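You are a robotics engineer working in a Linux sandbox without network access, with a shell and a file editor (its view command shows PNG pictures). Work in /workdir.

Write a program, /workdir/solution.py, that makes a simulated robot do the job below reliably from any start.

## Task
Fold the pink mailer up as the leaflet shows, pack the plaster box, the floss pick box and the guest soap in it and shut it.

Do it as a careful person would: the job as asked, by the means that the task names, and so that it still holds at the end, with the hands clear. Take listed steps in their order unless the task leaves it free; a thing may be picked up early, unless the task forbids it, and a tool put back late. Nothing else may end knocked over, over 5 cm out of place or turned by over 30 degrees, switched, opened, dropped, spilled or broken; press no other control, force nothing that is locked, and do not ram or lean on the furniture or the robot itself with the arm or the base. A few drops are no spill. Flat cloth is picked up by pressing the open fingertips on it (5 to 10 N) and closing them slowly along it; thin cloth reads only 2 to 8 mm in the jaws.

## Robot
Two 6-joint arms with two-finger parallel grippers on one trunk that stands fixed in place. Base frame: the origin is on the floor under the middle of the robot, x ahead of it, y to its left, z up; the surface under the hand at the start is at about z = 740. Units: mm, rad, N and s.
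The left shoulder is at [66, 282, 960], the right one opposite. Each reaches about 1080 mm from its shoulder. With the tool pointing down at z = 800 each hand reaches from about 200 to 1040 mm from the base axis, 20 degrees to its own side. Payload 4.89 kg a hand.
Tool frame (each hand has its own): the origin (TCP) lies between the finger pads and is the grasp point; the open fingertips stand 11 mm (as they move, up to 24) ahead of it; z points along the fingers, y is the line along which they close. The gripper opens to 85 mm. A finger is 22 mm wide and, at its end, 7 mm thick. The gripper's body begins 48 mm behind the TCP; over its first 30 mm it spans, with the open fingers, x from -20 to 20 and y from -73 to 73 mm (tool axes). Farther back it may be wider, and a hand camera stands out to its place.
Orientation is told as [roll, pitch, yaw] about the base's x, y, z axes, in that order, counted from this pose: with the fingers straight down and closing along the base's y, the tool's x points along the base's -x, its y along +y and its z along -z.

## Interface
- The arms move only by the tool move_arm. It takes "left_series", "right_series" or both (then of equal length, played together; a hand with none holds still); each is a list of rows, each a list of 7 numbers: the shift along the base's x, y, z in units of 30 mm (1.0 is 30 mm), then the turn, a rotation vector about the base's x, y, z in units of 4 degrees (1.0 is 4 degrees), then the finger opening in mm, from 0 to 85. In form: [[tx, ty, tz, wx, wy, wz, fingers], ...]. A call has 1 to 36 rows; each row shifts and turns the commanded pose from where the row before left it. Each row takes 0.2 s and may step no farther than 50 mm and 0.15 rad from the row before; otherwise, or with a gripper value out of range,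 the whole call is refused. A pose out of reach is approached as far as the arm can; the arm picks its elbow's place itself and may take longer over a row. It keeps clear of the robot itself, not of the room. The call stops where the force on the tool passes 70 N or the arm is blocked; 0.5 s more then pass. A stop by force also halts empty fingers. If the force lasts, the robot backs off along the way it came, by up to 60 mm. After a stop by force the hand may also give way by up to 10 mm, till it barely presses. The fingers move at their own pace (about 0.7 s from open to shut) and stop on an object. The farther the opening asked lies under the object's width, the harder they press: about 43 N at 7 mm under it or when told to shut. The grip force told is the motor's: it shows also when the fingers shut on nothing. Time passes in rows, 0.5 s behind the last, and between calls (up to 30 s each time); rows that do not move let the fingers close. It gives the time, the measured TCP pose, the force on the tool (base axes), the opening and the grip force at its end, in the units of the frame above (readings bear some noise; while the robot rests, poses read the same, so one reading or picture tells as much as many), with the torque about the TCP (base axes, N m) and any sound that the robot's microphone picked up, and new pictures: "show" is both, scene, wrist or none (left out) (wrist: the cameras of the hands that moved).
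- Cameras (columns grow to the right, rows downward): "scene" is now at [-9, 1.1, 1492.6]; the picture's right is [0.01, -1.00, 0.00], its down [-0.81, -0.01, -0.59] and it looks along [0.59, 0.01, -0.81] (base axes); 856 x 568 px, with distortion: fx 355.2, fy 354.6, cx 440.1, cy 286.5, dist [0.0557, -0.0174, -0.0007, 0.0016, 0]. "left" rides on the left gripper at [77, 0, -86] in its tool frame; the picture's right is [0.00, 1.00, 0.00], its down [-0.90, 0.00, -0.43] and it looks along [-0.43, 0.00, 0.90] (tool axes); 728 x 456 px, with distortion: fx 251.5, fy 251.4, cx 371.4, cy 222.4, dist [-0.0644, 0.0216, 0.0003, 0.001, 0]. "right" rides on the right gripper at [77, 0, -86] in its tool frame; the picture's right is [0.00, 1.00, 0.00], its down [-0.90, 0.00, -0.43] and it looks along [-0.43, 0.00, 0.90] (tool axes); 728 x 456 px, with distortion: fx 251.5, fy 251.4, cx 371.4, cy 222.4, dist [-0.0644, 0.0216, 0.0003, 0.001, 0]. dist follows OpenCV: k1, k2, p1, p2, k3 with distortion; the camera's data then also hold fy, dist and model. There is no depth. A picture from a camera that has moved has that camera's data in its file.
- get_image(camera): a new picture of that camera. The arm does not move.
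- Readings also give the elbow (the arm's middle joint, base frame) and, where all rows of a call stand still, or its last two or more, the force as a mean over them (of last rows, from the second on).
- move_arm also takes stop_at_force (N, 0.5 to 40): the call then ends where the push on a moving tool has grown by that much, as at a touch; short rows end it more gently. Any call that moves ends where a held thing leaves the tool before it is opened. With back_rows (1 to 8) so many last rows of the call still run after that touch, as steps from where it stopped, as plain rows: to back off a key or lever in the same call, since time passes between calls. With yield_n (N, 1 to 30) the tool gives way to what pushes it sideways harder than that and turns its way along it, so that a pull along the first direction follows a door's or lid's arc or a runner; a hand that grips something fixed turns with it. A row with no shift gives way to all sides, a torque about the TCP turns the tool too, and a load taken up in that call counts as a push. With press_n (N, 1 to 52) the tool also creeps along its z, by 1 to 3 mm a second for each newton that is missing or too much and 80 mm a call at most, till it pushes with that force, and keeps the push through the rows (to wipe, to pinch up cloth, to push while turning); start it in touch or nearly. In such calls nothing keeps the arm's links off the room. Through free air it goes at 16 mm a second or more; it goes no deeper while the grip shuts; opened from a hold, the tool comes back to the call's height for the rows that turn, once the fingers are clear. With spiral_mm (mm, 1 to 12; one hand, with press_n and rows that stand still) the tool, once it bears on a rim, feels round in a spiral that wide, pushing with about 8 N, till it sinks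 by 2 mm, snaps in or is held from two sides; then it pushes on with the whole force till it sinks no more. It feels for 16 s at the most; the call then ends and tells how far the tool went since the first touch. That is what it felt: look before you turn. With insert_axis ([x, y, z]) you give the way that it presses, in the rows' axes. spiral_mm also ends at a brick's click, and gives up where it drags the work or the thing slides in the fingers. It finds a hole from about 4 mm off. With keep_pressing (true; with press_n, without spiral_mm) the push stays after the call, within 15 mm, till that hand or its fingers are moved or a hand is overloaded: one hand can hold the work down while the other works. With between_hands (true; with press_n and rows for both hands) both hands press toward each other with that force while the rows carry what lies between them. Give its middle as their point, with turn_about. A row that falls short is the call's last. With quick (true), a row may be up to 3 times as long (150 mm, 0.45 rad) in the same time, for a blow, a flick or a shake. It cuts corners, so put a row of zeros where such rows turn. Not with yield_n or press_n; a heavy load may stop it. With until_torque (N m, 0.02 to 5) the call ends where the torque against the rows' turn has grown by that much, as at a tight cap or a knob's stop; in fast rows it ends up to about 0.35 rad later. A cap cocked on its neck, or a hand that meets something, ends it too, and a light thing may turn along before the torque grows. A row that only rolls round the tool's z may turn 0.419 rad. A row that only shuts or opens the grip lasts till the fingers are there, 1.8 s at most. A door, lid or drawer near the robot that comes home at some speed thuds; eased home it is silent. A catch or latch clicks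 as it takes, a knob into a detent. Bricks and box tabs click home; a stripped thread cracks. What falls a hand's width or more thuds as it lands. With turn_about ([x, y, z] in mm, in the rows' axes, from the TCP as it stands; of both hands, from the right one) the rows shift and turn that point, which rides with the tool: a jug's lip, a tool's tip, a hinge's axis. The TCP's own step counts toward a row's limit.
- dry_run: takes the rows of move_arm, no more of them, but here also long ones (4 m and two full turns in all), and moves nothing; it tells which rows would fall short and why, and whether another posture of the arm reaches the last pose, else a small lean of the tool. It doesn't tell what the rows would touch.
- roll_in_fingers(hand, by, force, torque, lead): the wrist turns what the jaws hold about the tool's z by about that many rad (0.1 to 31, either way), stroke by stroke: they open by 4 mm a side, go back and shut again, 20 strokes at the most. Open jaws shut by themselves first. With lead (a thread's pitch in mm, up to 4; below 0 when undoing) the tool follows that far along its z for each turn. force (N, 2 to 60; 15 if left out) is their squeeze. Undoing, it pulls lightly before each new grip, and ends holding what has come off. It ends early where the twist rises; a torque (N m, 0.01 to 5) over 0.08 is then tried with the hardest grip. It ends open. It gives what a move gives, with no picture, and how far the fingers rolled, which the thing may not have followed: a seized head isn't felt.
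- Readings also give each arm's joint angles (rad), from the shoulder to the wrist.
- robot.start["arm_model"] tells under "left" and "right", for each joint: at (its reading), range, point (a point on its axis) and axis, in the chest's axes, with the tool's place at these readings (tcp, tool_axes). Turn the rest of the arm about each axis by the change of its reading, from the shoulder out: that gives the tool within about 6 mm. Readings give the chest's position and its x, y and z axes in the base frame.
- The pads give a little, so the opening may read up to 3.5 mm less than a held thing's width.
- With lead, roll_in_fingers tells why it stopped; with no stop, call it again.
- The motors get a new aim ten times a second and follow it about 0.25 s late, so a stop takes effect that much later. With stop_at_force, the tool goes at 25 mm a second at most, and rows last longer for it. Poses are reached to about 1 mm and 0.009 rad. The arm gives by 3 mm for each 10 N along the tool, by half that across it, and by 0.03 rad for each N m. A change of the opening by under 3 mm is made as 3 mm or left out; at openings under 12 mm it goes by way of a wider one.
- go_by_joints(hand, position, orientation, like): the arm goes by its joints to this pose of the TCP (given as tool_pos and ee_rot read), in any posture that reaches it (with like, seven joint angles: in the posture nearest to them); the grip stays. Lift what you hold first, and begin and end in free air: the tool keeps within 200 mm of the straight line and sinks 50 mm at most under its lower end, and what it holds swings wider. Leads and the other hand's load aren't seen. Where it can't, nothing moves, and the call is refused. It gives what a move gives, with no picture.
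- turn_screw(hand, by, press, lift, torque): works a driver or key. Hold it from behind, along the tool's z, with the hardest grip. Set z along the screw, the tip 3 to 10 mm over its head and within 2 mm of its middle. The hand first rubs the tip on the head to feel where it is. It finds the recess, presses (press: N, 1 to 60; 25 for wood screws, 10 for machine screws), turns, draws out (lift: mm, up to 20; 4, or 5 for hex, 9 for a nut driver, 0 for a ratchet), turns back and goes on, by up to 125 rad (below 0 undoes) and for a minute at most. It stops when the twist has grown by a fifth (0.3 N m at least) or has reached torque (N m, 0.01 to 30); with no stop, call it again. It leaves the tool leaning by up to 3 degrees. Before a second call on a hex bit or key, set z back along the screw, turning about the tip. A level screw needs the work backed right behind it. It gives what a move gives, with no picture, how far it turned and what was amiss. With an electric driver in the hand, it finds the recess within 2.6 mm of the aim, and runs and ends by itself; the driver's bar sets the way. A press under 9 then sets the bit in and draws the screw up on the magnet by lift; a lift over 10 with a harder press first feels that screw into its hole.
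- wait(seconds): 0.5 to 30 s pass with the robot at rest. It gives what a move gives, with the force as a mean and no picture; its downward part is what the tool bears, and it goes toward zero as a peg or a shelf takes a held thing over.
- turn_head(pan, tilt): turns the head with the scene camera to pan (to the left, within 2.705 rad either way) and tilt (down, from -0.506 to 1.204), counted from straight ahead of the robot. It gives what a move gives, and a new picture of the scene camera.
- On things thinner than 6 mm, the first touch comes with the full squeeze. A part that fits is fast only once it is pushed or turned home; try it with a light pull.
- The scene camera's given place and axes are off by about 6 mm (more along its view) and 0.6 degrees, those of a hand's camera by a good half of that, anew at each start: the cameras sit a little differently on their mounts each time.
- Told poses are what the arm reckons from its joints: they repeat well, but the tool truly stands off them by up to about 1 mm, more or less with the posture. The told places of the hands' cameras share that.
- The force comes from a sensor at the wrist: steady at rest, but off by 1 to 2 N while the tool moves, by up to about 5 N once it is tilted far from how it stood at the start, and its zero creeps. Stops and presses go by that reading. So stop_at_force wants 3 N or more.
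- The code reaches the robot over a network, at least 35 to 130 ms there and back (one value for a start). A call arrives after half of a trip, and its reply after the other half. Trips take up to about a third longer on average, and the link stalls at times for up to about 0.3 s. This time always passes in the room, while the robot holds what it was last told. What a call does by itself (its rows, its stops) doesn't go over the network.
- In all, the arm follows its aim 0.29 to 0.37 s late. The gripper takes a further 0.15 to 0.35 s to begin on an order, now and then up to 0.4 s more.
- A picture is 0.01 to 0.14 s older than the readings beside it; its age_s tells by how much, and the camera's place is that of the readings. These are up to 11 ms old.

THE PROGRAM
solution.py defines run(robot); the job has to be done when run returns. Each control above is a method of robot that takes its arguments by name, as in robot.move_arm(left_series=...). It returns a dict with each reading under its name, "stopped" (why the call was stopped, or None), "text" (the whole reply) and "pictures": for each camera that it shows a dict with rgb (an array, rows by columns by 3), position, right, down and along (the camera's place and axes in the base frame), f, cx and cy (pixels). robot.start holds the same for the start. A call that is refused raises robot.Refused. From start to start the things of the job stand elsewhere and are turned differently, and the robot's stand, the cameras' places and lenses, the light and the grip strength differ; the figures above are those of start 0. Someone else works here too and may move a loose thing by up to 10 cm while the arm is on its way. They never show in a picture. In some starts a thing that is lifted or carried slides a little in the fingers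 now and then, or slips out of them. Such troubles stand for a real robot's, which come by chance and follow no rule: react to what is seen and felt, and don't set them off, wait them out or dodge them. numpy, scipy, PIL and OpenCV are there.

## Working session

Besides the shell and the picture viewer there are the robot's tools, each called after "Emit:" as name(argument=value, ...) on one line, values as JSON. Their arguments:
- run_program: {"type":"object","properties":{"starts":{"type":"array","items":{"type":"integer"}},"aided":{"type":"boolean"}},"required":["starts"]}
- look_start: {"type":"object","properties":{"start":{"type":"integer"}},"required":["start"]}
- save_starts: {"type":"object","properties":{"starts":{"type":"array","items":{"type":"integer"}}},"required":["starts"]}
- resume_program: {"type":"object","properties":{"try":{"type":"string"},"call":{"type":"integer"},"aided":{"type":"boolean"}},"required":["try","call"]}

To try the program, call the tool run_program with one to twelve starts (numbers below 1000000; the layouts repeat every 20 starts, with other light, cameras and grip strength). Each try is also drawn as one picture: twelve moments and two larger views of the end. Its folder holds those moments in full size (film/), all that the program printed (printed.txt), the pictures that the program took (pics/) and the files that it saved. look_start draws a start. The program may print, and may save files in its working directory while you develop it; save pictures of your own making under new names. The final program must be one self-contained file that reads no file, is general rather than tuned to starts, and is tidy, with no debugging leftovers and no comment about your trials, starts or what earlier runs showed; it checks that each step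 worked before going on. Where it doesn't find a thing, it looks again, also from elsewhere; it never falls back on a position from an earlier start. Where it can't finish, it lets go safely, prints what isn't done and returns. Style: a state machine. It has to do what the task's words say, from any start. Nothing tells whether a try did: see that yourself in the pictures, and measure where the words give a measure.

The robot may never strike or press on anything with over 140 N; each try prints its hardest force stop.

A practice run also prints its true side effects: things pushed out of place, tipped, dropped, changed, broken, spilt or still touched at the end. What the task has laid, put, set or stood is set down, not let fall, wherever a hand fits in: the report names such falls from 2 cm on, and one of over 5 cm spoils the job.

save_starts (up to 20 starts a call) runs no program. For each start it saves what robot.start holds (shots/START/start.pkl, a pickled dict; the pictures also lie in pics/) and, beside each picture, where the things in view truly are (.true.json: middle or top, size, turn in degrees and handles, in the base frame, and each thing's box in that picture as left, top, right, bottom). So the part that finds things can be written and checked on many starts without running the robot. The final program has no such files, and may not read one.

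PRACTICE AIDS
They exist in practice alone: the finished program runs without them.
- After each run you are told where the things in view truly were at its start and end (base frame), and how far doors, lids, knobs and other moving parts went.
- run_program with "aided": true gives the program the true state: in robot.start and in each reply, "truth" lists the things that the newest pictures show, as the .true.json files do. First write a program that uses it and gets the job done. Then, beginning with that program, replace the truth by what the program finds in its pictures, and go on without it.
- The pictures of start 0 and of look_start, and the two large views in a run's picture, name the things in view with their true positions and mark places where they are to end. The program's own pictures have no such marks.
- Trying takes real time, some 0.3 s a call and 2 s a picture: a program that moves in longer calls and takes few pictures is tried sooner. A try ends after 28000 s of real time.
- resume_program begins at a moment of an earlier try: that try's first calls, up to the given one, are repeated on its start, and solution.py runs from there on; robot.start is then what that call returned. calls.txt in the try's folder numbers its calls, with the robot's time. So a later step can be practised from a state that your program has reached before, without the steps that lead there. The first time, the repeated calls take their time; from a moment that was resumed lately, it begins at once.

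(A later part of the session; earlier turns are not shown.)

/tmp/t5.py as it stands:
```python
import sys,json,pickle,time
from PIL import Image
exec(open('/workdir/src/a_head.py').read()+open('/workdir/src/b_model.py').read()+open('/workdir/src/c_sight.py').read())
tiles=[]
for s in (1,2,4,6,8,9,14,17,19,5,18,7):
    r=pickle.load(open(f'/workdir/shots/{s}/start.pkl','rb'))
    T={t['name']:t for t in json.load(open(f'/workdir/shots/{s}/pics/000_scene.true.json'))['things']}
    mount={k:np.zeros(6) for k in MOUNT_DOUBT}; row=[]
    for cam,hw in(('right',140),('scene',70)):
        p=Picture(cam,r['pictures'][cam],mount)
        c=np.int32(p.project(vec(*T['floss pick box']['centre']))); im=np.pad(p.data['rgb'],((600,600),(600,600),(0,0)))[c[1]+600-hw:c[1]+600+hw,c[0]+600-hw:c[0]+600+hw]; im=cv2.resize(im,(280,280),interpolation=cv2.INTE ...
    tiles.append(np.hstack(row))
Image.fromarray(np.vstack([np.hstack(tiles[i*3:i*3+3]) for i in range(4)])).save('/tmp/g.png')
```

```bash
cd /workdir && cat src/e_arms.py src/f_track.py && cat dev/hook.py dev/resume.py dev/t5.py
```

```text
# ---------------------------------------------------------------- the arms

# What is None stays as it was; step is the longest row on the way there.
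Pose = namedtuple('Pose', 'position axes opening step', defaults=(None, None, None, 48.0))
STAY = Pose()


class Arms:
    """Takes the hands through poses and keeps the latest readings."""

    def __init__(self, robot):
        self.robot, self.reading = robot, robot.start
        self.aim = {hand: self.measured(hand) for hand in HANDS}
        self.trail = {hand: [] for hand in HANDS}
        self.pressing, self.clicks = {}, 0

    def call(self, control, **arguments):
        reply = getattr(self.robot, control)(**arguments)
        self.reading = {**self.reading, **reply}
        self.clicks += sum(line.count('click') for line in reply.get('text', '').splitlines() if line.startswith('heard'))
        return reply

    def measured(self, hand):
        axes = Rotation.from_euler('xyz', self.reading[hand + '_ee_rot']).as_matrix() @ DOWN
        return Pose(vec(*self.reading[hand + '_tool_pos']), axes, float(np.clip(self.reading[hand + '_opening'], 0, 85)))

    def tip(self, hand):
        pose = self.measured(hand)
        return pose.position + pose.axes[:, 2] * tip_ahead(pose.opening)

    def force(self, hand):
        return vec(*self.reading[hand + '_force'])

    def sync(self, hand):
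        self.aim[hand] = self.measured(hand)._replace(opening=self.aim[hand].opening)

    def stations(self, hand, way):
        """The way cut up into one pose for each row."""
        last, stations = self.aim[hand], []
        for pose in way:
            pose = Pose(*(old if new is None else new for old, new in zip(last, pose)))
            shift, spin = pose.position - last.position, Rotation.from_matrix(pose.axes @ last.axes.T).as_rotvec()
            count = int(np.ceil(max(1, np.linalg.norm(shift) / pose.step, np.linalg.norm(spin) / 0.148)))
            stations += [Pose(last.position + shift * share, Rotation.from_rotvec(spin * share).as_matrix() @ last.axes,
                              pose.opening) for share in np.arange(1, count + 1) / count]
            last = pose
        return stations

    def row(self, hand, station):
        last, self.aim[hand] = self.aim[hand], station
        spin = Rotation.from_matrix(station.axes @ last.axes.T).as_rotvec(degrees=True)
        return [float(value) for value in (*(station.position - last.position) / 30, *spin / 4, station.opening)]

    def move(self, ways, restarts=1, **options):
        """Take each hand along its way. It gives 'touch' or 'lost' if that ended the move."""
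        plans = {hand: self.stations(hand, way) for hand, way in ways.items()}
        length = max(map(len, plans.values()))
        for hand, plan in plans.items():
            plan += plan[-1:] * (length - len(plan))
            self.pressing.pop(hand, None)
        for first in range(0, length, 36):
            series = {hand + '_series': [self.row(hand, station) for station in plan[first:first + 36]]
                      for hand, plan in plans.items()}
            why = self.call('move_arm', **series, **options)['stopped'] or ''
            stop = re.search(r'row (\d+)', why)
            reached = first + (int(stop[1]) - 1 if stop else 0 if why else 36)
            for hand, plan in plans.items():
                self.trail[hand] += plan[first:reached]
                if why or 'press_n' in options:
                    self.aim[hand] = self.aim[hand]._replace(position=self.measured(hand).position)
            if 'as was asked' in why:
                return 'touch'
            if why:
                return self.go_on(plans, reached, 'held thing' in why, restarts, options)
        return None

    def go_on(self, plans, reached, lost, restarts, options):
        """Take up a move that was cut short, because something left the fingers or by force."""
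        for hand in plans:
            self.sync(hand)
        if lost and not restarts:
            return 'lost'
        if not lost:
            for hand, force in list(self.pressing.items()):
                self.sync(hand)
                self.press(hand, force)
            if not restarts:
                raise Stalled(*plans)
            reached, restarts = max(reached - 2, 0), restarts - 1
        ways = {hand: plan[reached:] for hand, plan in plans.items()}
        return self.move(ways, restarts, **options)

    def press(self, hand, force, rows=3):
        """Press down, and keep the push up until that hand is moved again."""
        stop = self.move({hand: [STAY] * rows}, 0, press_n=force, insert_axis=[0, 0, -1], keep_pressing=True)
        if not stop:
            self.pressing[hand] = force
        return stop

    def back_out(self, hands):
        """Go back the way that these hands came since they were last in the open."""
        self.move({hand: [pose._replace(position=pose.position + 2 * Z) for pose in self.trail[hand][::-1]] + [STAY]
                   for hand in hands}, 2)
        for hand in hands:
            self.trail[hand] = []
            self.sync(hand)


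# ---------------------------------------------------------------- keeping track of the mailer

CAMERAS = ('scene', LEFT, RIGHT)
SWING = {'front': (0, 110), 'back': (0, 110), 'lid': (-10, 95), 'flap': (0, 115), 'ear': (-60, 100),
         'wing': (-10, 110), 'wall': (0, 90), 'ridge': (0, 95), 'lining': (0, 125)}


def scan_crease(pictures, state, name):
    """The angle of a crease that suits the pictures best; the present one where they don't tell."""
    low, high = SWING[name.split()[-1]]

    def cost(angle):
        frames = panel_frames({**state, name: angle})
        return sum(picture.misfit(frames) for picture in pictures) + 12 * min(abs(angle - state[name]), 30)

    coarse = min((state[name], *range(low, high + 1, 7)), key=cost)
    return min(coarse + vec(0, -4, -2, 2, 4), key=cost)


class Mailer:
    """What is known of the mailer's place and shape, and tool poses in its frame."""

    def __init__(self, arms):
        self.arms, self.state = arms, flat_state(550, 100, TABLE_GUESS, 0)
        self.mount = {camera: np.zeros(6) for camera in CAMERAS}
        self.loose = set()

    def __getitem__(self, name):
        return self.state[name]

    def axes(self):
        return turn(Z, self['yaw'])

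    def point(self, local):
        return vec(self['x'], self['y'], self['z']) + self.axes() @ local

    def local(self, point):
        return (point - self.point(np.zeros(3))) @ self.axes()

    def rim(self, *names):
        """The points round these panels, in the mailer's frame."""
        frames = panel_frames(self.state)
        return self.local(np.concatenate([RIMS[name][0] @ frames[name][0].T + frames[name][1] for name in names]))

    def pose(self, tip, axes, opening=0, offset=0, step=48):
        """The pose that has the fingertips' middle at tip, or a point offset from it along the jaws."""
        return Pose(self.point(tip - axes @ vec(0, offset, tip_ahead(opening))), self.axes() @ axes, opening, step)

    def picture(self, camera, centre=None):
        data = self.arms.call('get_image', camera=camera)['pictures'][camera]
        return Picture(camera, data, self.mount).learn_table(self.point(np.zeros(3)) if centre is None else centre)

    def fasten(self, angles):
        """These creases can no longer move."""
        self.state.update(angles)
        self.loose -= set(angles)

    def explain(self, pictures, state, unsure):
        """The best state near this one, and the outline's votes for and against it."""
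        for name in unsure:
            state = {**state, name: scan_crease(pictures, state, name)}
        doubt = {'x': 6, 'y': 6, 'yaw': 2, **{name: 6 if name in unsure else 2 for name in PANELS if name in self.loose}}
        state = fit_mailer(pictures, state, doubt)
        return state, *sum(picture.votes(panel_frames(state)) for picture in pictures)

    def look(self, expected=()):
        """Bring the state up to date. The creases with an expected angle may have any other too."""
        expected = dict(expected)
        self.state.update(expected)
        self.loose |= set(expected)
        pictures = [self.picture(camera) for camera in CAMERAS]
        state, right, wrong = self.explain(pictures, self.state, expected)
        unsure = [name for name in PANELS if name in expected or name in self.loose & {'back', 'lid', 'flap'}]
        for share, reach, pitch, yaws in ((0.12, 0, 1, [0]), (0.12, 18, 3, range(-8, 9, 2)), (0.22, 136, 8, range(-32, 33, 4))):
            if right > 60 and wrong < share * right:
                break
            other = self.explain(pictures, search_mailer(pictures, self.state, reach, pitch, yaws), unsure)
            other = self.explain(pictures, other[0], unsure)
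            if other[1] - other[2] > 1.1 * (right - wrong) + 5:
                state, right, wrong = other
        self.state = state
        return right > 60 and wrong < 0.3 * right


# ================================================================ development hook
import os, pickle, time, traceback
np.set_printoptions(precision=1, suppress=True, linewidth=220)
_LOG, _VERB = open('log.txt', 'w'), open('verbose.txt', 'w')
_D = dict(n=0, truth={}, fresh={}, looks=[], spots=[], job=None, pics=[], t=0)
_NAME = {'back wall': 'back', 'front wall': 'front', 'lid': 'lid', 'tuck flap': 'flap'}
for _h in HANDS:
    for _a, _b in {'back ear': 'back ear', 'front ear': 'front ear', 'lid wing': 'wing', 'outer wall': 'wall', 'wall top': 'ridge', 'inner wall': 'lining'}.items():
        _NAME[_h + ' ' + _a] = _h + ' ' + _b
_short = lambda k: ''.join(w[0] for w in k.split()[:-1]) + k.split()[-1][:2] if ' ' in k else k
def _log(*a, verbose=False):
    s = ' '.join(str(x) for x in a) + '\n'
    for f in (_VERB,) if verbose else (_LOG, _VERB):
        f.write(s); f.flush()
def _note(r):
    for t in r.get('truth', []) or []:
        n = t['name'].replace('pink mailer ', '')
        new = {_NAME[n]: t['now']} if n in _NAME and 'now' in t else {}
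        if n == 'pink mailer': new = dict(x=t['centre'][0], y=t['centre'][1], yaw=wrapped(t['yaw'] + 90), tilt=t['tilt'])
        if n in GOODS: new = {n: (t['centre'], t['yaw'], t['tilt'])}
        _D['truth'].update(new); _D['fresh'].update(new)
_call = Arms.call
def _call2(self, control, **k):
    _D['n'] += 1
    r = _call(self, control, **k); _D['t'] = self.reading['clock']
    if control == 'get_image':
        _note(r); _D['pics'].append((_D['n'], k['camera']))
    elif _D['job']:
        m = _D['job'].mailer; hands = [h for h in HANDS if h + '_series' in k] or HANDS
        extra = [l for l in r['text'].split('\n')[1:] if l and not l.startswith(('left', 'right', 'chest', 'head', 'stop', 'clock'))]
        why = r['stopped'] or ''
        off = max(np.linalg.norm(self.measured(h).position - self.aim[h].position) for h in hands)
        odd = bool(extra) or (why and 'as was asked' not in why) or (off > 30 and not why and 'press_n' not in k and control == 'move_arm')
        _log('    %d t=%.0f' % (_D['n'], r['clock']), control[0] + str(len(k.get(hands[0] + '_series', ''))), ','.join(x[:5] for x in k if 'series' not in x),
             ' | '.join('%s%s e%s F%s o%.1f/%.0f' % (h[0], m.local(self.tip(h)), (self.measured(h).position - self.aim[h].position) @ m.axes(), self.force(h) @ m.axes(), r[h + '_opening'], r[h + '_finger_force']) for h in hands),
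             why[8:100].replace('the force on the tool ', '').split(';')[0].split('(the')[0], str(extra)[:250] if extra else '', verbose=not odd)
    return r
Arms.call = _call2
_explain = Mailer.explain
def _explain2(self, *a):
    out = _explain(self, *a); _D['votes'].append('%d/%d' % out[1:]); return out
Mailer.explain = _explain2
_look = Mailer.look
def _look2(self, expected=()):
    prior = dict(state=dict(self.state), loose=set(self.loose), mount={k: v.copy() for k, v in self.mount.items()}, expected=dict(expected))
    _D.update(fresh={}, votes=[], pics=[]); t0 = time.process_time()
    ok = _look(self, expected); T, s = _D['fresh'], self.state
    _D['looks'].append(dict(prior, pics=_D['pics'], result=dict(s), fresh=dict(T), truth=dict(_D['truth']), name=_D['state']))
    pickle.dump(dict(looks=_D['looks'], spots=_D['spots']), open('looks.pkl', 'wb'))
    out = '  #%d M%.0f,%.0f,%.1f' % (_D['n'], s['x'], s['y'], s['yaw']); fix = []
    if 'x' in T:
        e = vec(s['x'] - T['x'], s['y'] - T['y'], wrapped(s['yaw'] - T['yaw'])); out += ' e%s' % e + (' tilt%s' % T['tilt'] if T['tilt'] else '')
        if np.hypot(*e[:2]) > 4.5 or abs(e[2]) > 2: s.update(x=T['x'], y=T['y'], yaw=T['yaw']); fix.append('pose')
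    for k in PANELS:
        if k != 'floor' and (k in prior['expected'] or (k in T and abs(s[k] - T[k]) > 5)):
            out += ' %s=%.0f' % (_short(k), s[k]) + ('(%.0f)' % T[k] if k in T else '')
            if k in T and abs(s[k] - T[k]) > (5 if k == 'back' else 14) and k in self.loose: s[k] = T[k]; fix.append(_short(k))
    _log(out, ' '.join(_D['votes']), '%.1fs' % (time.process_time() - t0), '' if ok else 'UNSEEN', 'FIX ' + ','.join(fix) if fix else '')
    return ok or bool(_D['truth'])
Mailer.look = _look2
_spot = Job.spot
def _spot2(self, picture, name, guess=None):
    out = _spot(self, picture, name, guess); T = _D['truth'].get(name)
    _D['spots'].append(dict(pic=_D['pics'][-1:] if picture is not self.overview else [(0, 'scene')], name=name, guess=guess, out=out, truth=T, z=self.mailer['z'], mount={k: v.copy() for k, v in self.mailer.mount.items()}))
    line = '  #%d %s %s %s' % (_D['n'], picture.camera, name[:5], (out[0][:2], round(out[1])) if out else None)
    if T:
        e = vec(*(out[0][:2] - T[0][:2]), wrapped(out[1] - T[1], 180)) if out else None; line += ' e%s' % e
        if picture.camera != 'scene' and guess and (e is None or np.hypot(*e[:2]) > 6 or abs(e[2]) > 6):
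            out = (vec(*T[0][:2], self.mailer['z'] + 4), T[1]); line += ' FIX %s' % (T,)
    _log(line.replace('array', '')); return out
Job.spot = _spot2
_shows = Job.shows_in_box
def _shows2(self, name):
    _D['fresh'] = {}; out = _shows(self, name); T = _D['fresh'].get(name)
    if T:
        p = self.mailer.local(vec(*T[0])); inside = abs(p[0]) < 60 and abs(p[1]) < 90
        _log('  #%d in box' % _D['n'], out, p, wrapped(T[1] - self.mailer['yaw'], 180).round(), 'tilt', T[2], '' if inside == out else 'FIX'); return inside
    _log('  #%d in box' % _D['n'], out); return out
Job.shows_in_box = _shows2
_enter = enter
def enter(job, name):
    _D['job'], _D['state'] = job, name
    _log('%s%s t=%.0f' % (name, ' (again %d)' % job.attempt if job.attempt else '', _D['t']))
    ok = _enter(job, name)
    if name == 'measure the blank': _log('  z %.1f' % job.mailer['z'], job.mailer.mount)
    if not ok: _log('  FAILED')
    if _D['t'] > _LIMIT: raise Trouble('time')
    return ok
_LIMIT = 900
_run = run
def run(robot):
    _note(robot.start)
    try: _run(robot)
    except Exception: _log(traceback.format_exc())
    _log('end t=%.0f' % _D['t'])
# usage: resume.py RUN CALL TAIL  -> solution.py that takes up the state of the last look at or before CALL
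import sys, pickle, subprocess, numpy as np
run, call, tail = sys.argv[1], int(sys.argv[2]), sys.argv[3]
subprocess.run(['dev/build.sh', 'hook'])
looks = [l for l in pickle.load(open(f'runs/{run}/looks.pkl', 'rb'))['looks'] if l['pics'][-1][0] <= call]
l = looks[-1]
s = '\n\n_STATE = %r\n_LOOSE = %r\n_MOUNT = %r\n' % ({k: float(v) for k, v in l['result'].items()}, l['loose'] | set(l['expected']), {k: [float(x) for x in v] for k, v in l['mount'].items()})
s += '''
def _job(robot, holding):
    job = Job(robot); _D['job'], _D['state'] = job, 'x'
    job.mailer.state, job.mailer.loose = dict(_STATE), set(_LOOSE)
    job.mailer.mount.update({k: vec(*v) for k, v in _MOUNT.items()})
    job.holding = dict(holding)
    for h in HANDS:
        if job.arms.aim[h].opening < 12: job.arms.aim[h] = job.arms.aim[h]._replace(opening=0)
    for h, n in holding.items(): job.arms.pressing[h] = HOLDS[n].force
    Job.make_room = lambda *a, **k: None
    return job
def _truth(job, tag, cams=('scene', LEFT)):
    _D['fresh'] = {}
    for c in cams: job.arms.call('get_image', camera=c)
    T = _D['fresh']
    _log('  T', tag, ' '.join('%s=%.1f' % (_short(k), v) for k, v in T.items() if k not in GOODS and 'wing' not in k and k not in ('flap',)))
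'''
open('solution.py', 'a').write(s + open(tail).read())
_make_room = Job.make_room
class _Room(Room):
    def __init__(self): pass
    def margin(self, need, centres): return np.array([cv2.pointPolygonTest(np.float32(NEEDS[need][0]), tuple(c), True) for c in centres])
    def route(self, state, site): return [vec(*site, 0)]
def run(robot):
  try:
    job = _job(robot, {}); self = job; Job.make_room = _make_room; job.room = _Room()
    job.packed = ['plaster box', 'floss pick box']; job.goods = dict.fromkeys(GOODS)
    self.withdraw(RIGHT, Pose(opening=60), STAY, self.by(RIGHT, vec(-10, 0, 22), 30))
    self.withdraw(RIGHT, Place(vec(-20, -200, 150), attitude(0, -7), 60))
    names, failures = list(STATES), Counter(); index = names.index('pick the guest soap')
    while index < len(names):
        name, back = names[index], STATES[names[index]].back
        job.attempt = failures[name]
        if enter(job, name):
            index += 1; continue
        failures[name] += 1
        if failures[name] == 4: break
        index = names.index(back or name)
  except Exception: _log(traceback.format_exc())
```

```bash
cd /workdir && sed -n 280,362p src/h_job.py; cat dev/fake2.py; ls runs | tail -30
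```

```text
        self.hold('flat wall')
        tips = (-80, 200, 150), (-168, -40, 90), (-168, -70, 50), (-168, -70, 8)
        self.go(LEFT, *(Place(vec(*tip), DOWN) for tip in tips), *map(behind, (*range(16, 130, 10), 134)),
                *map(behind, np.linspace(141, min(152 + 3 * self.attempt, 160), 5)), STAY)
        self.arms.call('wait', seconds=4 + 2 * self.attempt)
        self.withdraw(LEFT, *map(behind, (147, 140, 125, 105, 85, 72)), Place(vec(-105, -50, 120), DOWN),
                      Place(vec(-90, 130, 130), DOWN), beside_ears(LEFT))
        self.look({'front': 86, 'left front ear': -11, 'right front ear': -11})
        return self.mailer['front'] >= 74

    # -------- the ears and the side walls

    def hold_for_side(self, hand):
        """The other hand holds the mailer down while this one works on its side."""
        self.make_room('fold', slack=20)
        self.hold('front' if hand == LEFT else 'left wall')
        self.release(hand)

    def fold_ear(self, hand, end):
        side, name, outward = SIDE[hand], f'{hand} {end} ear', 1 if end == 'back' else -1

        def behind(angle, radius=42):
            lean = np.interp(angle, [60, 110], [57, 53]) if end == 'back' else 53
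            axes = turn(Z, side * outward * np.interp(angle, [70, 150], [0, 15])) @ attitude(90 * side, 0, lean * side)
            along, normal = vec(-outward * sin(angle), side * cos(angle), 0), vec(outward * cos(angle), side * sin(angle), 0)
            crease = vec(63.5 * outward, 95 * side, 20)
            return Place(crease + radius * along + normal * (MID_CARD + half_finger(axes, normal)), axes)

        self.hold_for_side(hand)
        start = np.clip(self.mailer[name] - 14 - 6 * self.attempt, -55, -32)
        self.go(hand, beside_ears(hand), shifted(behind(start, 46), 0, 52 * side, 14), behind(start, 46),
                *map(behind, np.linspace(start + 16, 162, 13)), STAY, STAY, STAY)
        self.withdraw(hand, behind(135), behind(100), shifted(behind(100), 0, 85 * side, 20), beside_ears(hand))
        self.look({'back': self.mailer['back'], name: 85})
        return self.mailer[name] >= 45

    def square_back(self):
        """Folding its ear pushes the back out; the side wall only rolls over the ear if it is upright."""
        axes = attitude(90, 48, 22)

        def behind(angle):
            return behind_panel(vec(61.5, 70, MID_CARD), X, 56, axes, angle, 0, step=10)

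        if self.mailer['back'] < 87:
            self.hold_for_side(LEFT)
            way = [beside_ears(LEFT), Place(vec(100, 215, 60), attitude(90, 25, 45)), Place(vec(125, 155, 62), axes),
                   Place(vec(110, 75, 57), axes), behind(76)]
            self.go(LEFT, *way, behind(94 + 8 * self.attempt), STAY, STAY)
            self.withdraw(LEFT, *way[::-1])
            self.look({'back': 90})
        return self.mailer['back'] >= 85

    def lift_lining(self, hand):
        side, name = SIDE[hand], hand + ' lining'
        if self.mailer[name] < 11:
            self.hold_for_side(hand)
            carried = self.lift(hand, vec(0, 178.5 * side, 0), side * Y, 79.5, min(11 + 2 * self.attempt, 17), 56)
            self.look({name: 18 if carried else 0})
        return self.mailer[name] >= 11

    def roll_wall(self, hand):
        """Swing a side wall up by its lining, roll the lining over the ears and pinch the two together."""
        side = SIDE[hand]
        ridge = vec(-18, 95.5 * side, 78.5)

        def behind(angle):
            axes = attitude(0, 0, side * np.interp(angle, [9, 69], [35, 0]))
            return behind_panel(vec(-18, 98.5 * side, MID_CARD), side * Y, 156, axes, angle,
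                                np.interp(angle, [9, 16, 60, 88], [15, 24, 26, 38]), np.interp(angle, [50, 82], [0, 50]))

        def rolling(angle):
            return round_crease(ridge, -Z, -side * Y, DOWN, np.interp(angle, [70, 180], [38, 62]), angle, 4.5, 0, 80)

        if self.mailer[hand + ' wall'] > 25:
            raise Trouble(f'the {hand} wall stands half raised')
        self.hold_for_side(hand)
        self.arms.clicks = 0
        self.go(hand, Place(vec(0, 280 * side, 110), DOWN), Place(vec(-9, 285 * side, 45), attitude(0, 0, 20 * side)),
                Place(vec(-18, 278 * side, 8), attitude(0, 0, 35 * side)),
                *map(behind, (9, 12, 16, 21, 27, *range(34, 83, 8), 88)), *map(rolling, range(15, 91, 12)))
        for _ in range(3):
            self.go(hand, *(pose for angle in range(96, 170, 8) for pose in (rolling(angle), STAY)),
                    Place(ridge - 61 * Z, DOWN, 14), *[Place(ridge - 61 * Z, DOWN)] * 4)
"""offline flow, reach and clearance check: python3 dev/fake2.py layout [v]"""
import sys,os,glob,json,io,contextlib
sys.path.insert(0,'/workdir/dev')
from fake import Fake
n=int(sys.argv[1]); verbose=len(sys.argv)>2
exec(''.join(open(f).read() for f in sorted(glob.glob('/workdir/src/*.py'))))
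np.set_printoptions(precision=0,suppress=True,linewidth=200)
import cv2
def gripper(p,R,o):
    pts=[];t=tip_ahead(o)
    for d,xh,yh in((0,11,7),(20,11,10),(38,11,20),(51,19.5,32),(70,19.5,48),(87,19.5,61)):
        y=yh+o/2*max(0.15,1-d/87)
        for sy in(-1,1):
            for sx in(-1,1): pts+=[(sx*xh,sy*y,t-d)]+([(sx*xh,sy*o/2,t-d)] if d<45 else [])
    nf=len([q for q in pts if q[2]>t-45])
    for d in(52,80,110,140,170,200,240):
        pts+=[(41*cos(a),41*sin(a),-d) for a in range(0,360,30)]
    pts+=[(77+a,b,-95+c) for a in(-20,20) for b in(-21,0,21) for c in(-18,18)]
    pts=np.array(pts); return p+pts@R.T,pts[:,2]>t-45
def clearance(P,state):
    best=(1e9,'')
    for name,(axes,shift) in panel_frames(state).items():
        q=(P-shift)@axes; poly=np.float32(PANELS[name][3])
        for a in q[np.abs(q[:,2])<30]:
            d=max(-cv2.pointPolygonTest(poly,(float(a[0]),float(a[1])),True),0)
            best=min(best,(np.hypot(d,a[2]-1.5),name))
    return best
class F2(Fake):
    def reply(s,stopped=None):
        r=Fake.reply(s,stopped); r['right_finger_force']=20
        if s.click: r['text']='heard: click, click'; s.click=False
        for h in HANDS:
            if s.o[h]==0 and cur[0].startswith('roll '+'the '+h): r[h+'_opening']=9.3
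        return r
    click=False
    def move_arm(s,**k):
        i=len(s.trace); buf=io.StringIO()
        if k.get('stop_at_force')==6: del k['stop_at_force']
        if k.get('press_n')==52 and 'lock' in cur[0]: s.click=True
        with contextlib.redirect_stdout(buf): r=Fake.move_arm(s,**k)
        if k.get('press_n')==10 and 'measure' in cur[0]:
            for h in HANDS: s.p[h][2]=job[0].on_card(h,(0,150*SIDE[h])).position[2]-job[0].mailer['z']+740
            r=s.reply()
        if buf.getvalue(): print('  ',cur[0],buf.getvalue()[:170].strip())
        if verbose:
            for h in HANDS:
                if h+'_series' in k:
                    out=''
                    for j,tr in enumerate(s.trace[i:]):
                        P,fing=gripper(*tr[h][:3]); a=clearance(P[fing],job[0].mailer.state); b=clearance(P[~fing],job[0].mailer.state)
                        out+='B' if b[0]<8 else 'f' if a[0]<6 else '.'
                    print('%-28s'%cur[0],h[0],out,job[0].mailer.local(job[0].arms.tip(h)))
        return r
cur=[''];job=[None]
f=F2(n); T={t['name']:t for t in f.truth}; m=T['pink mailer']
def look(self,expected=()):
    self.state.update(expected); self.loose|=set(expected)
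    if 'left back ear in' in cur[0]: self.state['back']=78
    return True
Mailer.look=look
Mailer.picture=lambda self,c,centre=None:job[0].overview
_fit=fit_mailer
def fit_mailer(p,s,*a):
    st={**s,'x':m['centre'][0],'y':m['centre'][1],'yaw':m['yaw']+90}
    return _fit([Picture(k,v,job[0].mailer.mount).learn_table(vec(550,100,740)) for k,v in f.start['pictures'].items()],st,dict(x=.5,y=.5,yaw=.3),(25,16,9,4,2.5),True)
Picture.votes=lambda s,fr:vec(500,0)
Job.spot=lambda s,p,name,guess=None:(vec(*T[name]['centre'][:2],744),T[name]['yaw'])
Job.shows_in_box=lambda s,n:True
_enter=enter
def enter(j,name):
    job[0]=j; cur[0]=name; return _enter(j,name)
run(f); print(n,'calls',f.n,'time',round(f.t))
023_start30
023_start31
023_start33
023_start35
023_start36
023_start37
023_start38
023_start42
023_start43
023_start45
023_start48
023_start500
024_start31
025_start31
026_start31
027_start31
028_start601
028_start602
028_start604
028_start606
028_start607
028_start609
028_start611
028_start612
028_start613
028_start614
028_start618
028_start619
029_start611
030_start606
```

```bash
cd /workdir && tail -45 runs/030_start606/verbose.txt | cut -c1-200; for r in runs/028_*; do grep -A12 "^shut the lid" $r/verbose.txt | sed -n 1,12p | grep -E "m1[0-9]|m2[0-9]|m3[0-9]" | tail -2 | cut -c1-140; done | head -40
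```

```text
    26 t=411 m3  r[ -15.2 -227.4   51.7] e[-0.4  0.1 -0.3] F[-1.   0.2 -1.1] o46.0/18  
pack the guest soap t=411
    27 t=412 m1  r[ -10.8 -250.3   51.9] e[-0.8 -0.3 -0.1] F[-0.8  0.5 -0.9] o46.0/18  
  #30 M480,330,0.0 1061/18 0.2s  
    31 t=415 m10  r[ -9.4  -0.7 105. ] e[-1.3 -0.7 -0. ] F[-0.4 -0.4 -0.7] o46.0/18  
    32 t=418 m9 stop_ r[ 2.1 -0.5 63.1] e[-0.9 -0.5  0.1] F[-0.6  0.5 -0.4] o46.0/17  
    33 t=421 m36 stop_ r[ 2.3  0.  44.9] e[-0.7  0.  35.3] F[-0.9  0.5  0.9] o46.0/18 in row 10 (right hand): changed by as much as was asked 
    34 t=423 m5  r[ -7.8  -0.3 127.8] e[ 0.3 -0.3 -0. ] F[-0.4  0.  -0.4] o60.4/0  
    35 t=424 m1  r[-10.6  -0.5 127.6] e[-0.2 -0.5 -0.2] F[-0.6  0.2 -0.4] o60.4/0  
  #36 in box True
    37 t=426 m5  r[ -20.5 -200.3  152.2] e[-0.1 -0.4 -0.6] F[-0.7  0.8 -0.2] o60.4/0  
fold the flap t=426
    38 t=430 m16  l[-18.  103.   83.8] e[-0.  -0.3 -0.1] F[ 0.2 -0.   0.1] o56.4/0  
    39 t=432 m3 press,inser,keep_ l[-17.4 103.2  76.7] e[ 0.7  0.  -7.7] F[-2.7 -2.  30.4] o58.4/9  
  #42 M480,330,-0.2 831/43 0.3s  
    43 t=440 m33  r[  7.8 -31.  161.8] e[-1.9 -1.   2.2] F[-1.6 -0.6  2.4] o13.6/0 in row 33 (right hand): the held thing left the tool 
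    44 t=441 m1  r[  9.3 -30.  159.6] e[-0.5 -0.  -0.1] F[-1.8 -0.9  3.1] o13.6/0  
    45 t=444 m11  r[  44.8 -215.2  229.9] e[-0.2 -0.2 -0.2] F[ 0.3 -0.5  1. ] o60.4/0  
  #48 M480,330,-0.0 flap=69 886/31 0.4s  
fold the right wing t=444
    49 t=451 m24  r[ 58.9 -45.2 123. ] e[-0.  -2.4  0.9] F[-0.4 -3.   0.9] o9.2/0 in row 24 (right hand): the held thing left the tool 
    50 t=453 m1  r[ 59.8 -44.3 123.1] e[ 0.8 -1.5  1. ] F[ 1.  -6.4  4.5] o8.4/4  
    51 t=456 m10  r[  45.1 -214.4  229.3] e[ 0.1  0.5 -0.6] F[ 0.1 -0.2  0.7] o59.6/0  
  #54 M481,331,0.8 rwi=92 984/20 0.4s  
fold the left wing t=456
    55 t=463 m25  r[ -16.8 -102.9   83. ] e[ 1.3  0.4 -0.7] F[-0.1 -0.5  0.8] o55.6/0  
    56 t=464 m3 press,inser,keep_ r[ -16.3 -101.9   76.2] e[ 1.7  1.3 -8. ] F[-2.1 -2.8 20.2] o57.6/5  
  #59 M480,331,-0.2 705/30 0.3s  
    60 t=466 m1  l[-19.  102.4 109.3] e[ -1.5  -0.7 -10.2] F[ 0.4  0.1 -0.7] o55.6/0 in row 1 (left hand): the held thing left the tool 
    61 t=467 m1  l[-17.5 103.1 119.4] e[ 0.   0.  -0.1] F[ 0.2 -0.5  0.1] o55.6/0  
    62 t=470 m12  l[-30.2 220.2 150.1] e[-0.2  0.3  0.1] F[ 0.6 -0.3 -0.1] o55.6/0  
    63 t=478 m34  l[ 58.6  43.9 122.5] e[-0.6  1.1  0.4] F[0.5 7.5 0.8] o9.2/4  
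    64 t=481 m10  l[ 44.7 214.2 230.1] e[-0.3 -0.7  0.1] F[ 0.3 -0.2 -0.6] o60.0/0  
  #67 M481,331,-0.4 lwi=90 904/23 0.4s  
shut the lid t=481
    68 t=489 m35  l[-21.3  14.5  98.2] e[-1.5 -0.4  1.9] F[-3.8  1.7  4.7] o60.8/4  
    69 t=493 m21  l[-76.6  13.9  75. ] e[ 1.7 -1.1 15.7] F[0.3 1.5 0.6] o85.2/1  
    70 t=496 m10  l[-59.  199.6 204.8] e[ 0.9 -0.3 14.9] F[ 0.3 -0.7 -0.2] o84.8/0  
    71 t=499 m11  l[ 20.3 219.5 169.9] e[ 0.3 -0.4 -0.1] F[ 0.1  0.3 -0.6] o0.0/26  
    72 t=500 m1  r[ -14.3 -103.9  103.1] e[ -0.5  -0.9 -16.8] F[-0.2 -0.2  0.3] o55.6/0 in row 1 (right hand): the held thing left the tool 
    73 t=502 m1  r[ -14.  -103.9  119.8] e[-0.2 -0.9 -0.1] F[-0.4 -0.3  0.4] o55.6/0  
    74 t=505 m12  r[ -29.7 -219.9  150.2] e[0.4 0.1 0.2] F[-0.3 -0.4  0.2] o55.6/0  
    75 t=507 m2  r[  19.7 -219.9  170.8] e[-0.1  0.1  0.8] F[-0.2 -0.4  0.4] o0.0/24  
    76 t=509 w0 secon l[ 20.8 219.8 169.5] e[ 0.8 -0.1 -0.5] F[ 0.5 -0.1  0. ] o0.0/26 | r[  19.7 -219.8  170.8] e[-0.1  0.2  0.8] F[-0.3 -0.2  0.5] o0.0/25  
  #79 M481,331,-0.0 lid=84 flap=93 1472/14 0.5s  
    280 t=474 m11  l[ 20.5 219.4 169.3] e[ 0.4 -0.8 -0.6] F[0.1 0.6 0.5] o0.0/18  
    283 t=479 m12  r[ -29.4 -220.1  150.4] e[ 0.5 -0.2  0.4] F[-0.4 -0.2 -0.6] o55.6/0  
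    244 t=449 m11  l[ 20.6 220.5 168.7] e[ 0.5  0.5 -1.3] F[ 0.4 -0.2 -0.7] o0.0/24  
    247 t=454 m12  r[ -30.4 -220.2  150.1] e[-0.4 -0.2  0.3] F[-0.9  0.6  2.1] o55.4/0  
    266 t=466 m11  l[ 19.  220.3 169.8] e[-1.   0.3 -0.2] F[ 1.4 -0.8  1.1] o0.0/28  
    269 t=470 m12  r[ -30.3 -220.7  150.6] e[-0.3 -0.6  0.6] F[ 0.8 -0.5  0. ] o56.1/0  
    274 t=477 m11  l[ 21.2 219.9 170.6] e[ 1.2 -0.   0.6] F[-0.1 -0.5  0. ] o0.0/25  
    277 t=483 m12  r[ -30.1 -219.9  150.4] e[-0.2  0.   0.6] F[1.  1.3 0.2] o54.8/0  
    252 t=451 m11  l[ 19.7 219.7 168.9] e[-0.3 -0.3 -1. ] F[1.6 0.9 1.4] o0.0/23  
    255 t=456 m12  r[ -29.4 -219.8  149.9] e[ 0.6  0.1 -0.1] F[ 0.1 -0.4 -0.1] o55.7/0  
    283 t=504 m11  l[ 18.5 220.5 171. ] e[-1.6  0.5  1. ] F[-0.   0.1 -0.3] o0.0/25  
    286 t=509 m12  r[ -29.9 -219.8  149.8] e[-0.   0.1 -0.1] F[-0.1  0.7 -0.2] o55.3/0  
    258 t=447 m11  l[ 20.1 219.6 169.6] e[ 0.3 -0.4 -0.4] F[-0.8  0.8  0.9] o0.0/20  
    261 t=452 m12  r[ -30.3 -220.5  149.8] e[-0.3 -0.7  0. ] F[0.7 1.6 0.7] o54.7/0  
    271 t=476 m11  l[ 20.6 220.2 169.2] e[ 0.8  0.1 -0.8] F[-0.2 -0.7  0.4] o0.0/22  
    274 t=480 m12  r[ -29.5 -219.6  150.3] e[0.4 0.2 0.5] F[ 0.8 -0.2 -0.2] o55.0/0  
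    283 t=480 m11  l[ 19.9 220.5 170.5] e[0.  0.4 0.5] F[ 0.6  1.4 -0.8] o0.0/29  
    286 t=485 m12  r[ -30.4 -220.5  149.8] e[-0.3 -0.6 -0.1] F[-1.3  1.3 -0.1] o55.2/0  
    252 t=460 m11  l[ 20.2 220.  171. ] e[ 0.3 -0.   1. ] F[-1.2  1.4 -0.6] o0.0/19  
    255 t=467 m12  r[ -30.6 -220.2  150.2] e[-0.5 -0.1 -0.1] F[ 0.4  0.9 -0.8] o57.4/0  
    257 t=474 m11  l[ 18.5 219.  169.9] e[-1.4 -1.1 -0. ] F[-0.6 -1.7 -0.6] o0.0/25  
    260 t=481 m12  r[ -31.1 -220.4  150.3] e[-1.  -0.5  0.4] F[ 0.4 -0.8  1.6] o55.1/0  
```

```bash
cd /workdir && for r in runs/023_* runs/028_*; do echo $r $(grep -E "^  #.* M" $r/log.txt | tail -1 | cut -c1-100); done; cat dev/fake.py
```

```text
runs/023_start30 #285 M456,227,1.2 lid=108 flap=89 1331/17 0.5s
runs/023_start31 #144 M484,245,1.6 front=92 back=82 lid=2 flap=27 lbea=15 lfea=25 lwa=74 lli=31 rbea=-20 rfea=-8 65
runs/023_start33 #280 M493,302,-0.6 lid=87 flap=90 1506/16 0.5s
runs/023_start35 #264 M462,242,1.2 lid=102 flap=89 1282/10 0.5s
runs/023_start36 #300 M493,237,-5.4 lid=109 flap=89 1383/9 0.5s
runs/023_start37 #274 M519,229,-4.5 lid=102 flap=89 1345/6 0.5s
runs/023_start38 #263 M534,244,1.5 lid=87 flap=89 1475/20 0.4s
runs/023_start42 #251 M469,255,-2.6 lid=88 flap=89 1485/15 0.5s
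runs/023_start43 #286 M499,238,-4.5 lid=97 flap=89 1353/9 0.5s
runs/023_start45 #268 M493,235,-1.8 lid=97 flap=89 1355/12 0.5s
runs/023_start48 #275 M507,233,-0.7 lid=87 flap=89 1459/15 0.5s
runs/023_start500 #249 M481,267,-0.3 lid=87 flap=89 1156/19 0.5s
runs/028_start601 #288 M499,301,-0.7 lid=97 flap=89 1357/9 0.5s
runs/028_start602 #252 M470,258,-0.8 lid=108 flap=89 1285/12 0.5s
runs/028_start604 #274 M519,303,0.2 lid=99 flap=89 1361/14 0.5s
runs/028_start606 #209 M479,231,-2.5 1048/11 0.2s
runs/028_start607 #282 M508,269,0.6 lid=92 flap=83 1419/8 0.5s
runs/028_start609 #260 M489,247,1.5 lid=87 flap=90 1479/8 0.5s
runs/028_start611 #291 M481,245,-1.4 lid=87 flap=90 1435/16 0.5s
runs/028_start612 #266 M500,240,-2.3 lid=96 flap=82 1505/11 0.5s
runs/028_start613 #279 M494,299,0.7 lid=102 flap=89 1338/10 0.5s
runs/028_start614 #291 M533,245,-0.3 lid=105 flap=89 1287/11 0.5s
runs/028_start618 #260 M521,243,0.3 lid=87 flap=90 1442/15 0.5s
runs/028_start619 #265 M519,283,1.4 lid=87 flap=92 1463/12 0.6s
"""offline reach check: python3 dev/fake.py solution.py start"""
import sys,pickle,json,os,numpy as np
sys.path.insert(0,'/workdir/dev')
from kin import Arm,R0
from scipy.spatial.transform import Rotation as Rot
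def segd(p,q,r,s):
    t=np.linspace(0,1,9)[:,None]; a=p+(q-p)*t; b=r+(s-r)*t
    return np.linalg.norm(a[:,None]-b[None],axis=2).min()
class Fake:
    class Refused(Exception): pass
    def __init__(s,n):
        s.start=pickle.load(open('/workdir/shots/%d/start.pkl'%(n%20),'rb'))
        s.truth=json.load(open('/workdir/shots/%d/pics/000_scene.true.json'%(n%20)))['things']
        s.start['truth']=s.truth
        s.arm={h:Arm(s.start,h) for h in('left','right')}; s.q={h:s.arm[h].at.copy() for h in s.arm}
        s.p={h:np.array(s.start[h+'_tool_pos'],float) for h in s.arm}; s.R={h:Rot.from_euler('xyz',s.start[h+'_ee_rot']).as_matrix()@R0 for h in s.arm}
        s.o={h:85. for h in s.arm}; s.t=0; s.n=0; s.F={h:np.zeros(3) for h in s.arm}; s.trace=[]
    def reply(s,stopped=None):
        s.n+=1
        r={'stopped':stopped,'text':'','clock':s.t,'truth':s.truth,'pictures':{}}
        for h in s.arm:
            r[h+'_tool_pos']=s.p[h].copy(); r[h+'_ee_rot']=Rot.from_matrix(s.R[h]@R0.T).as_euler('xyz'); r[h+'_opening']=s.o[h]; r[h+'_force']=s.F[h]; r[h+'_finger_force']=0
        return r
    def get_image(s,camera): s.t+=.1; return s.reply()
    def wait(s,seconds): s.t+=seconds; return s.reply()
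    def caps(s,h):
        t,R,P,Ax=s.arm[h].fk(s.q[h]); z=R[:,2]
        return [('grip',t-z*60,t-z*140,42),('cam',t-z*95+R[:,0]*60,t-z*95+R[:,0]*88,22),('link',t-z*55+R[:,1]*50,t-z*55-R[:,1]*50,20),('tip',t+z*8,t-z*30,14),
                ('w3',t-z*140,t-z*290,42),('w2',t-z*242,P[4]+(P[4]-(t-z*242))*.4,42),('w1',P[4],P[3],42),('fore',P[3],P[2],45)]
    def move_arm(s,left_series=None,right_series=None,stop_at_force=None,quick=False,**k):
        ser={h:v for h,v in(('left',left_series),('right',right_series)) if v}
        n=len(next(iter(ser.values()))); assert n<=36; bad=set()
        if stop_at_force: n=min(n,max(1,n//2))
        for i in range(n):
            for h,v in ser.items():
                r=np.array(v[i]); m=3 if quick else 1
                assert np.linalg.norm(r[:3])*30<=50*m and np.radians(np.linalg.norm(r[3:6])*4)<=.15*m and 0<=r[6]<=85,r
                s.p[h]=s.p[h]+r[:3]*30; s.R[h]=Rot.from_rotvec(np.radians(r[3:6]*4)).as_matrix()@s.R[h]; s.o[h]=r[6]
                if np.linalg.norm(r[:2])>1e-6: s.F[h]=-np.r_[r[:2],0]/np.linalg.norm(r[:2])*10
                a=s.arm[h]; q,ok=a.ik(s.p[h],s.R[h],s.q[h])
                if not ok: bad.add(h+' unreachable')
                if np.abs(q-s.q[h]).max()>.45*m: bad.add(h+' jump')
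                s.q[h]=q
                for j in range(6):
                    if not a.rng[j,0]+.08<q[j]<a.rng[j,1]-.1: bad.add('%s joint%d'%(h,j))
                if abs(np.sin(q[4]))<.25: bad.add(h+' singular')
                for nm,p,e,rad in s.caps(h):
                    if nm not in('tip',) and min(p[2],e[2])-rad*(.8 if nm in('grip','link') else 1)<744: bad.add('%s %s low'%(h,nm))
            for a in s.caps('left'):
                for b in s.caps('right'):
                    if segd(a[1],a[2],b[1],b[2])<a[3]+b[3]+12: bad.add('near %s-%s'%(a[0],b[0]))
            s.trace.append({h:(s.p[h].copy(),s.R[h].copy(),s.o[h],s.q[h].copy()) for h in s.arm})
        s.t+=n*.2+.65
        if bad: print('call',s.n+1,sorted(bad),{h:(s.p[h].round().tolist(),s.q[h].round(2).tolist()) for h in ser})
        return s.reply('as was asked' if stop_at_force else None)
if __name__=='__main__':
    src=open(sys.argv[1]).read(); n=int(sys.argv[2]); os.makedirs('/tmp/f_start%d'%n,exist_ok=True); os.chdir('/tmp/f_start%d'%n)
    g={}; exec(compile(src,'solution','exec'),g); f=Fake(n); g['run'](f); print('calls',f.n,'time',round(f.t))
```

```bash
cd /workdir && ls runs/030_start606; tail -20 runs/030_start606/calls.txt | cut -c1-260; for r in runs/023_* runs/028_*; do echo $r $(grep -A6 "^shut the lid" $r/verbose.txt | grep " m2[01] " | tail -1 | cut -c1-140); done
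```

```text
calls.txt
film
film.png
log.txt
looks.pkl
pics
printed.txt
solution.py
verbose.txt
270 466.1 s move_arm
271 467.1 s move_arm
272 470.3 s move_arm
273 478.0 s move_arm
274 480.8 s move_arm
275 480.9 s get_image
276 481.1 s get_image
277 481.2 s get_image
278 489.4 s move_arm
279 492.8 s move_arm
280 495.6 s move_arm
281 498.6 s move_arm
282 499.7 s move_arm
283 501.6 s move_arm
284 504.9 s move_arm
285 506.8 s move_arm
286 509.4 s wait
287 509.5 s get_image
288 509.7 s get_image
289 509.8 s get_image
runs/023_start30 275 t=462 m21 l[-79.3 14.1 60.2] e[-1. -0.9 0.9] F[-1.2 1.4 1. ] o85.1/0
runs/023_start31
runs/023_start33 270 t=449 m21 l[-77.9 14.4 59.9] e[ 0.4 -0.6 0.7] F[ 0.9 -2. 2.6] o85.1/1
runs/023_start35 254 t=436 m21 l[-78.6 15.2 59.9] e[-0.3 0.3 0.7] F[-0.8 1.9 1.3] o85.2/1
runs/023_start36 290 t=492 m21 l[-79.5 14.5 59.5] e[-1.1 -0.4 0.3] F[0.3 0.9 0.6] o85.1/1
runs/023_start37 264 t=450 m21 l[-78.7 15.2 59.9] e[-0.4 0.2 0.7] F[0.3 1.1 1.4] o85.3/0
runs/023_start38 253 t=464 m21 l[-78.8 14.8 60.1] e[-0.5 -0.2 0.8] F[-1.2 0.7 3.7] o85.6/1
runs/023_start42 241 t=431 m21 l[-78.4 16.3 60.3] e[-0.1 1.3 1. ] F[-1.5 0.6 3.1] o85.3/1
runs/023_start43 276 t=480 m21 l[-79.1 15. 59.4] e[-0.7 -0.1 0.2] F[ 1.8 -0.2 2.1] o85.2/0
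runs/023_start45 258 t=447 m21 l[-78.5 15.2 60. ] e[-0.2 0.2 0.7] F[1.8 0.9 3.2] o85.2/1
runs/023_start48 265 t=477 m21 l[-77.9 14.3 60. ] e[ 0.4 -0.7 0.8] F[-0.8 -0.4 1.2] o85.3/0
runs/023_start500 239 t=436 m21 l[-77.9 14.3 59.7] e[ 0.4 -0.7 0.4] F[-1.6 1.4 1.2] o85.2/0
runs/028_start601 278 t=469 m21 l[-77.5 14.4 60.2] e[ 0.8 -0.6 1. ] F[-1.2 -0. 5.7] o85.5/0
runs/028_start602 242 t=443 m21 l[-77.7 15.1 59.6] e[0.5 0.1 0.4] F[-0.9 0.9 5. ] o85.1/1
runs/028_start604 264 t=460 m21 l[-79.1 14.9 60.8] e[-0.8 -0.1 1.5] F[1. 0. 6.5] o85.1/0
runs/028_start606
runs/028_start607 272 t=471 m21 l[-77.9 15.4 60. ] e[0.4 0.4 0.7] F[0.1 0.1 3.2] o85.3/1
runs/028_start609 250 t=445 m21 l[-78.5 15.2 59.7] e[-0.1 0.2 0.5] F[-2. 0.4 3.9] o85.1/0
runs/028_start611 281 t=498 m21 l[-79.4 15.1 60.1] e[-1.1 0.1 0.9] F[ 1.1 -0.1 1.9] o85.1/1
runs/028_start612 256 t=441 m21 l[-78.4 14.6 59.3] e[-0.1 -0.4 0. ] F[2.2 0.3 2.9] o85.1/1
runs/028_start613 269 t=470 m21 l[-78.3 14.9 60. ] e[ 0. -0. 0.8] F[-0.4 0.3 6.3] o85.1/1
runs/028_start614 281 t=474 m21 l[-78.2 15.8 60. ] e[0.2 0.8 0.8] F[-1.5 2.2 3.3] o85.1/0
runs/028_start618 250 t=455 m21 l[-79.1 14.8 59.9] e[-0.8 -0.2 0.7] F[0. 0.9 2.4] o85.1/0
runs/028_start619 255 t=469 m21 l[-78.7 14.8 59.8] e[-0.4 -0.2 0.6] F[-0.6 -0.7 1. ] o85.3/0
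```

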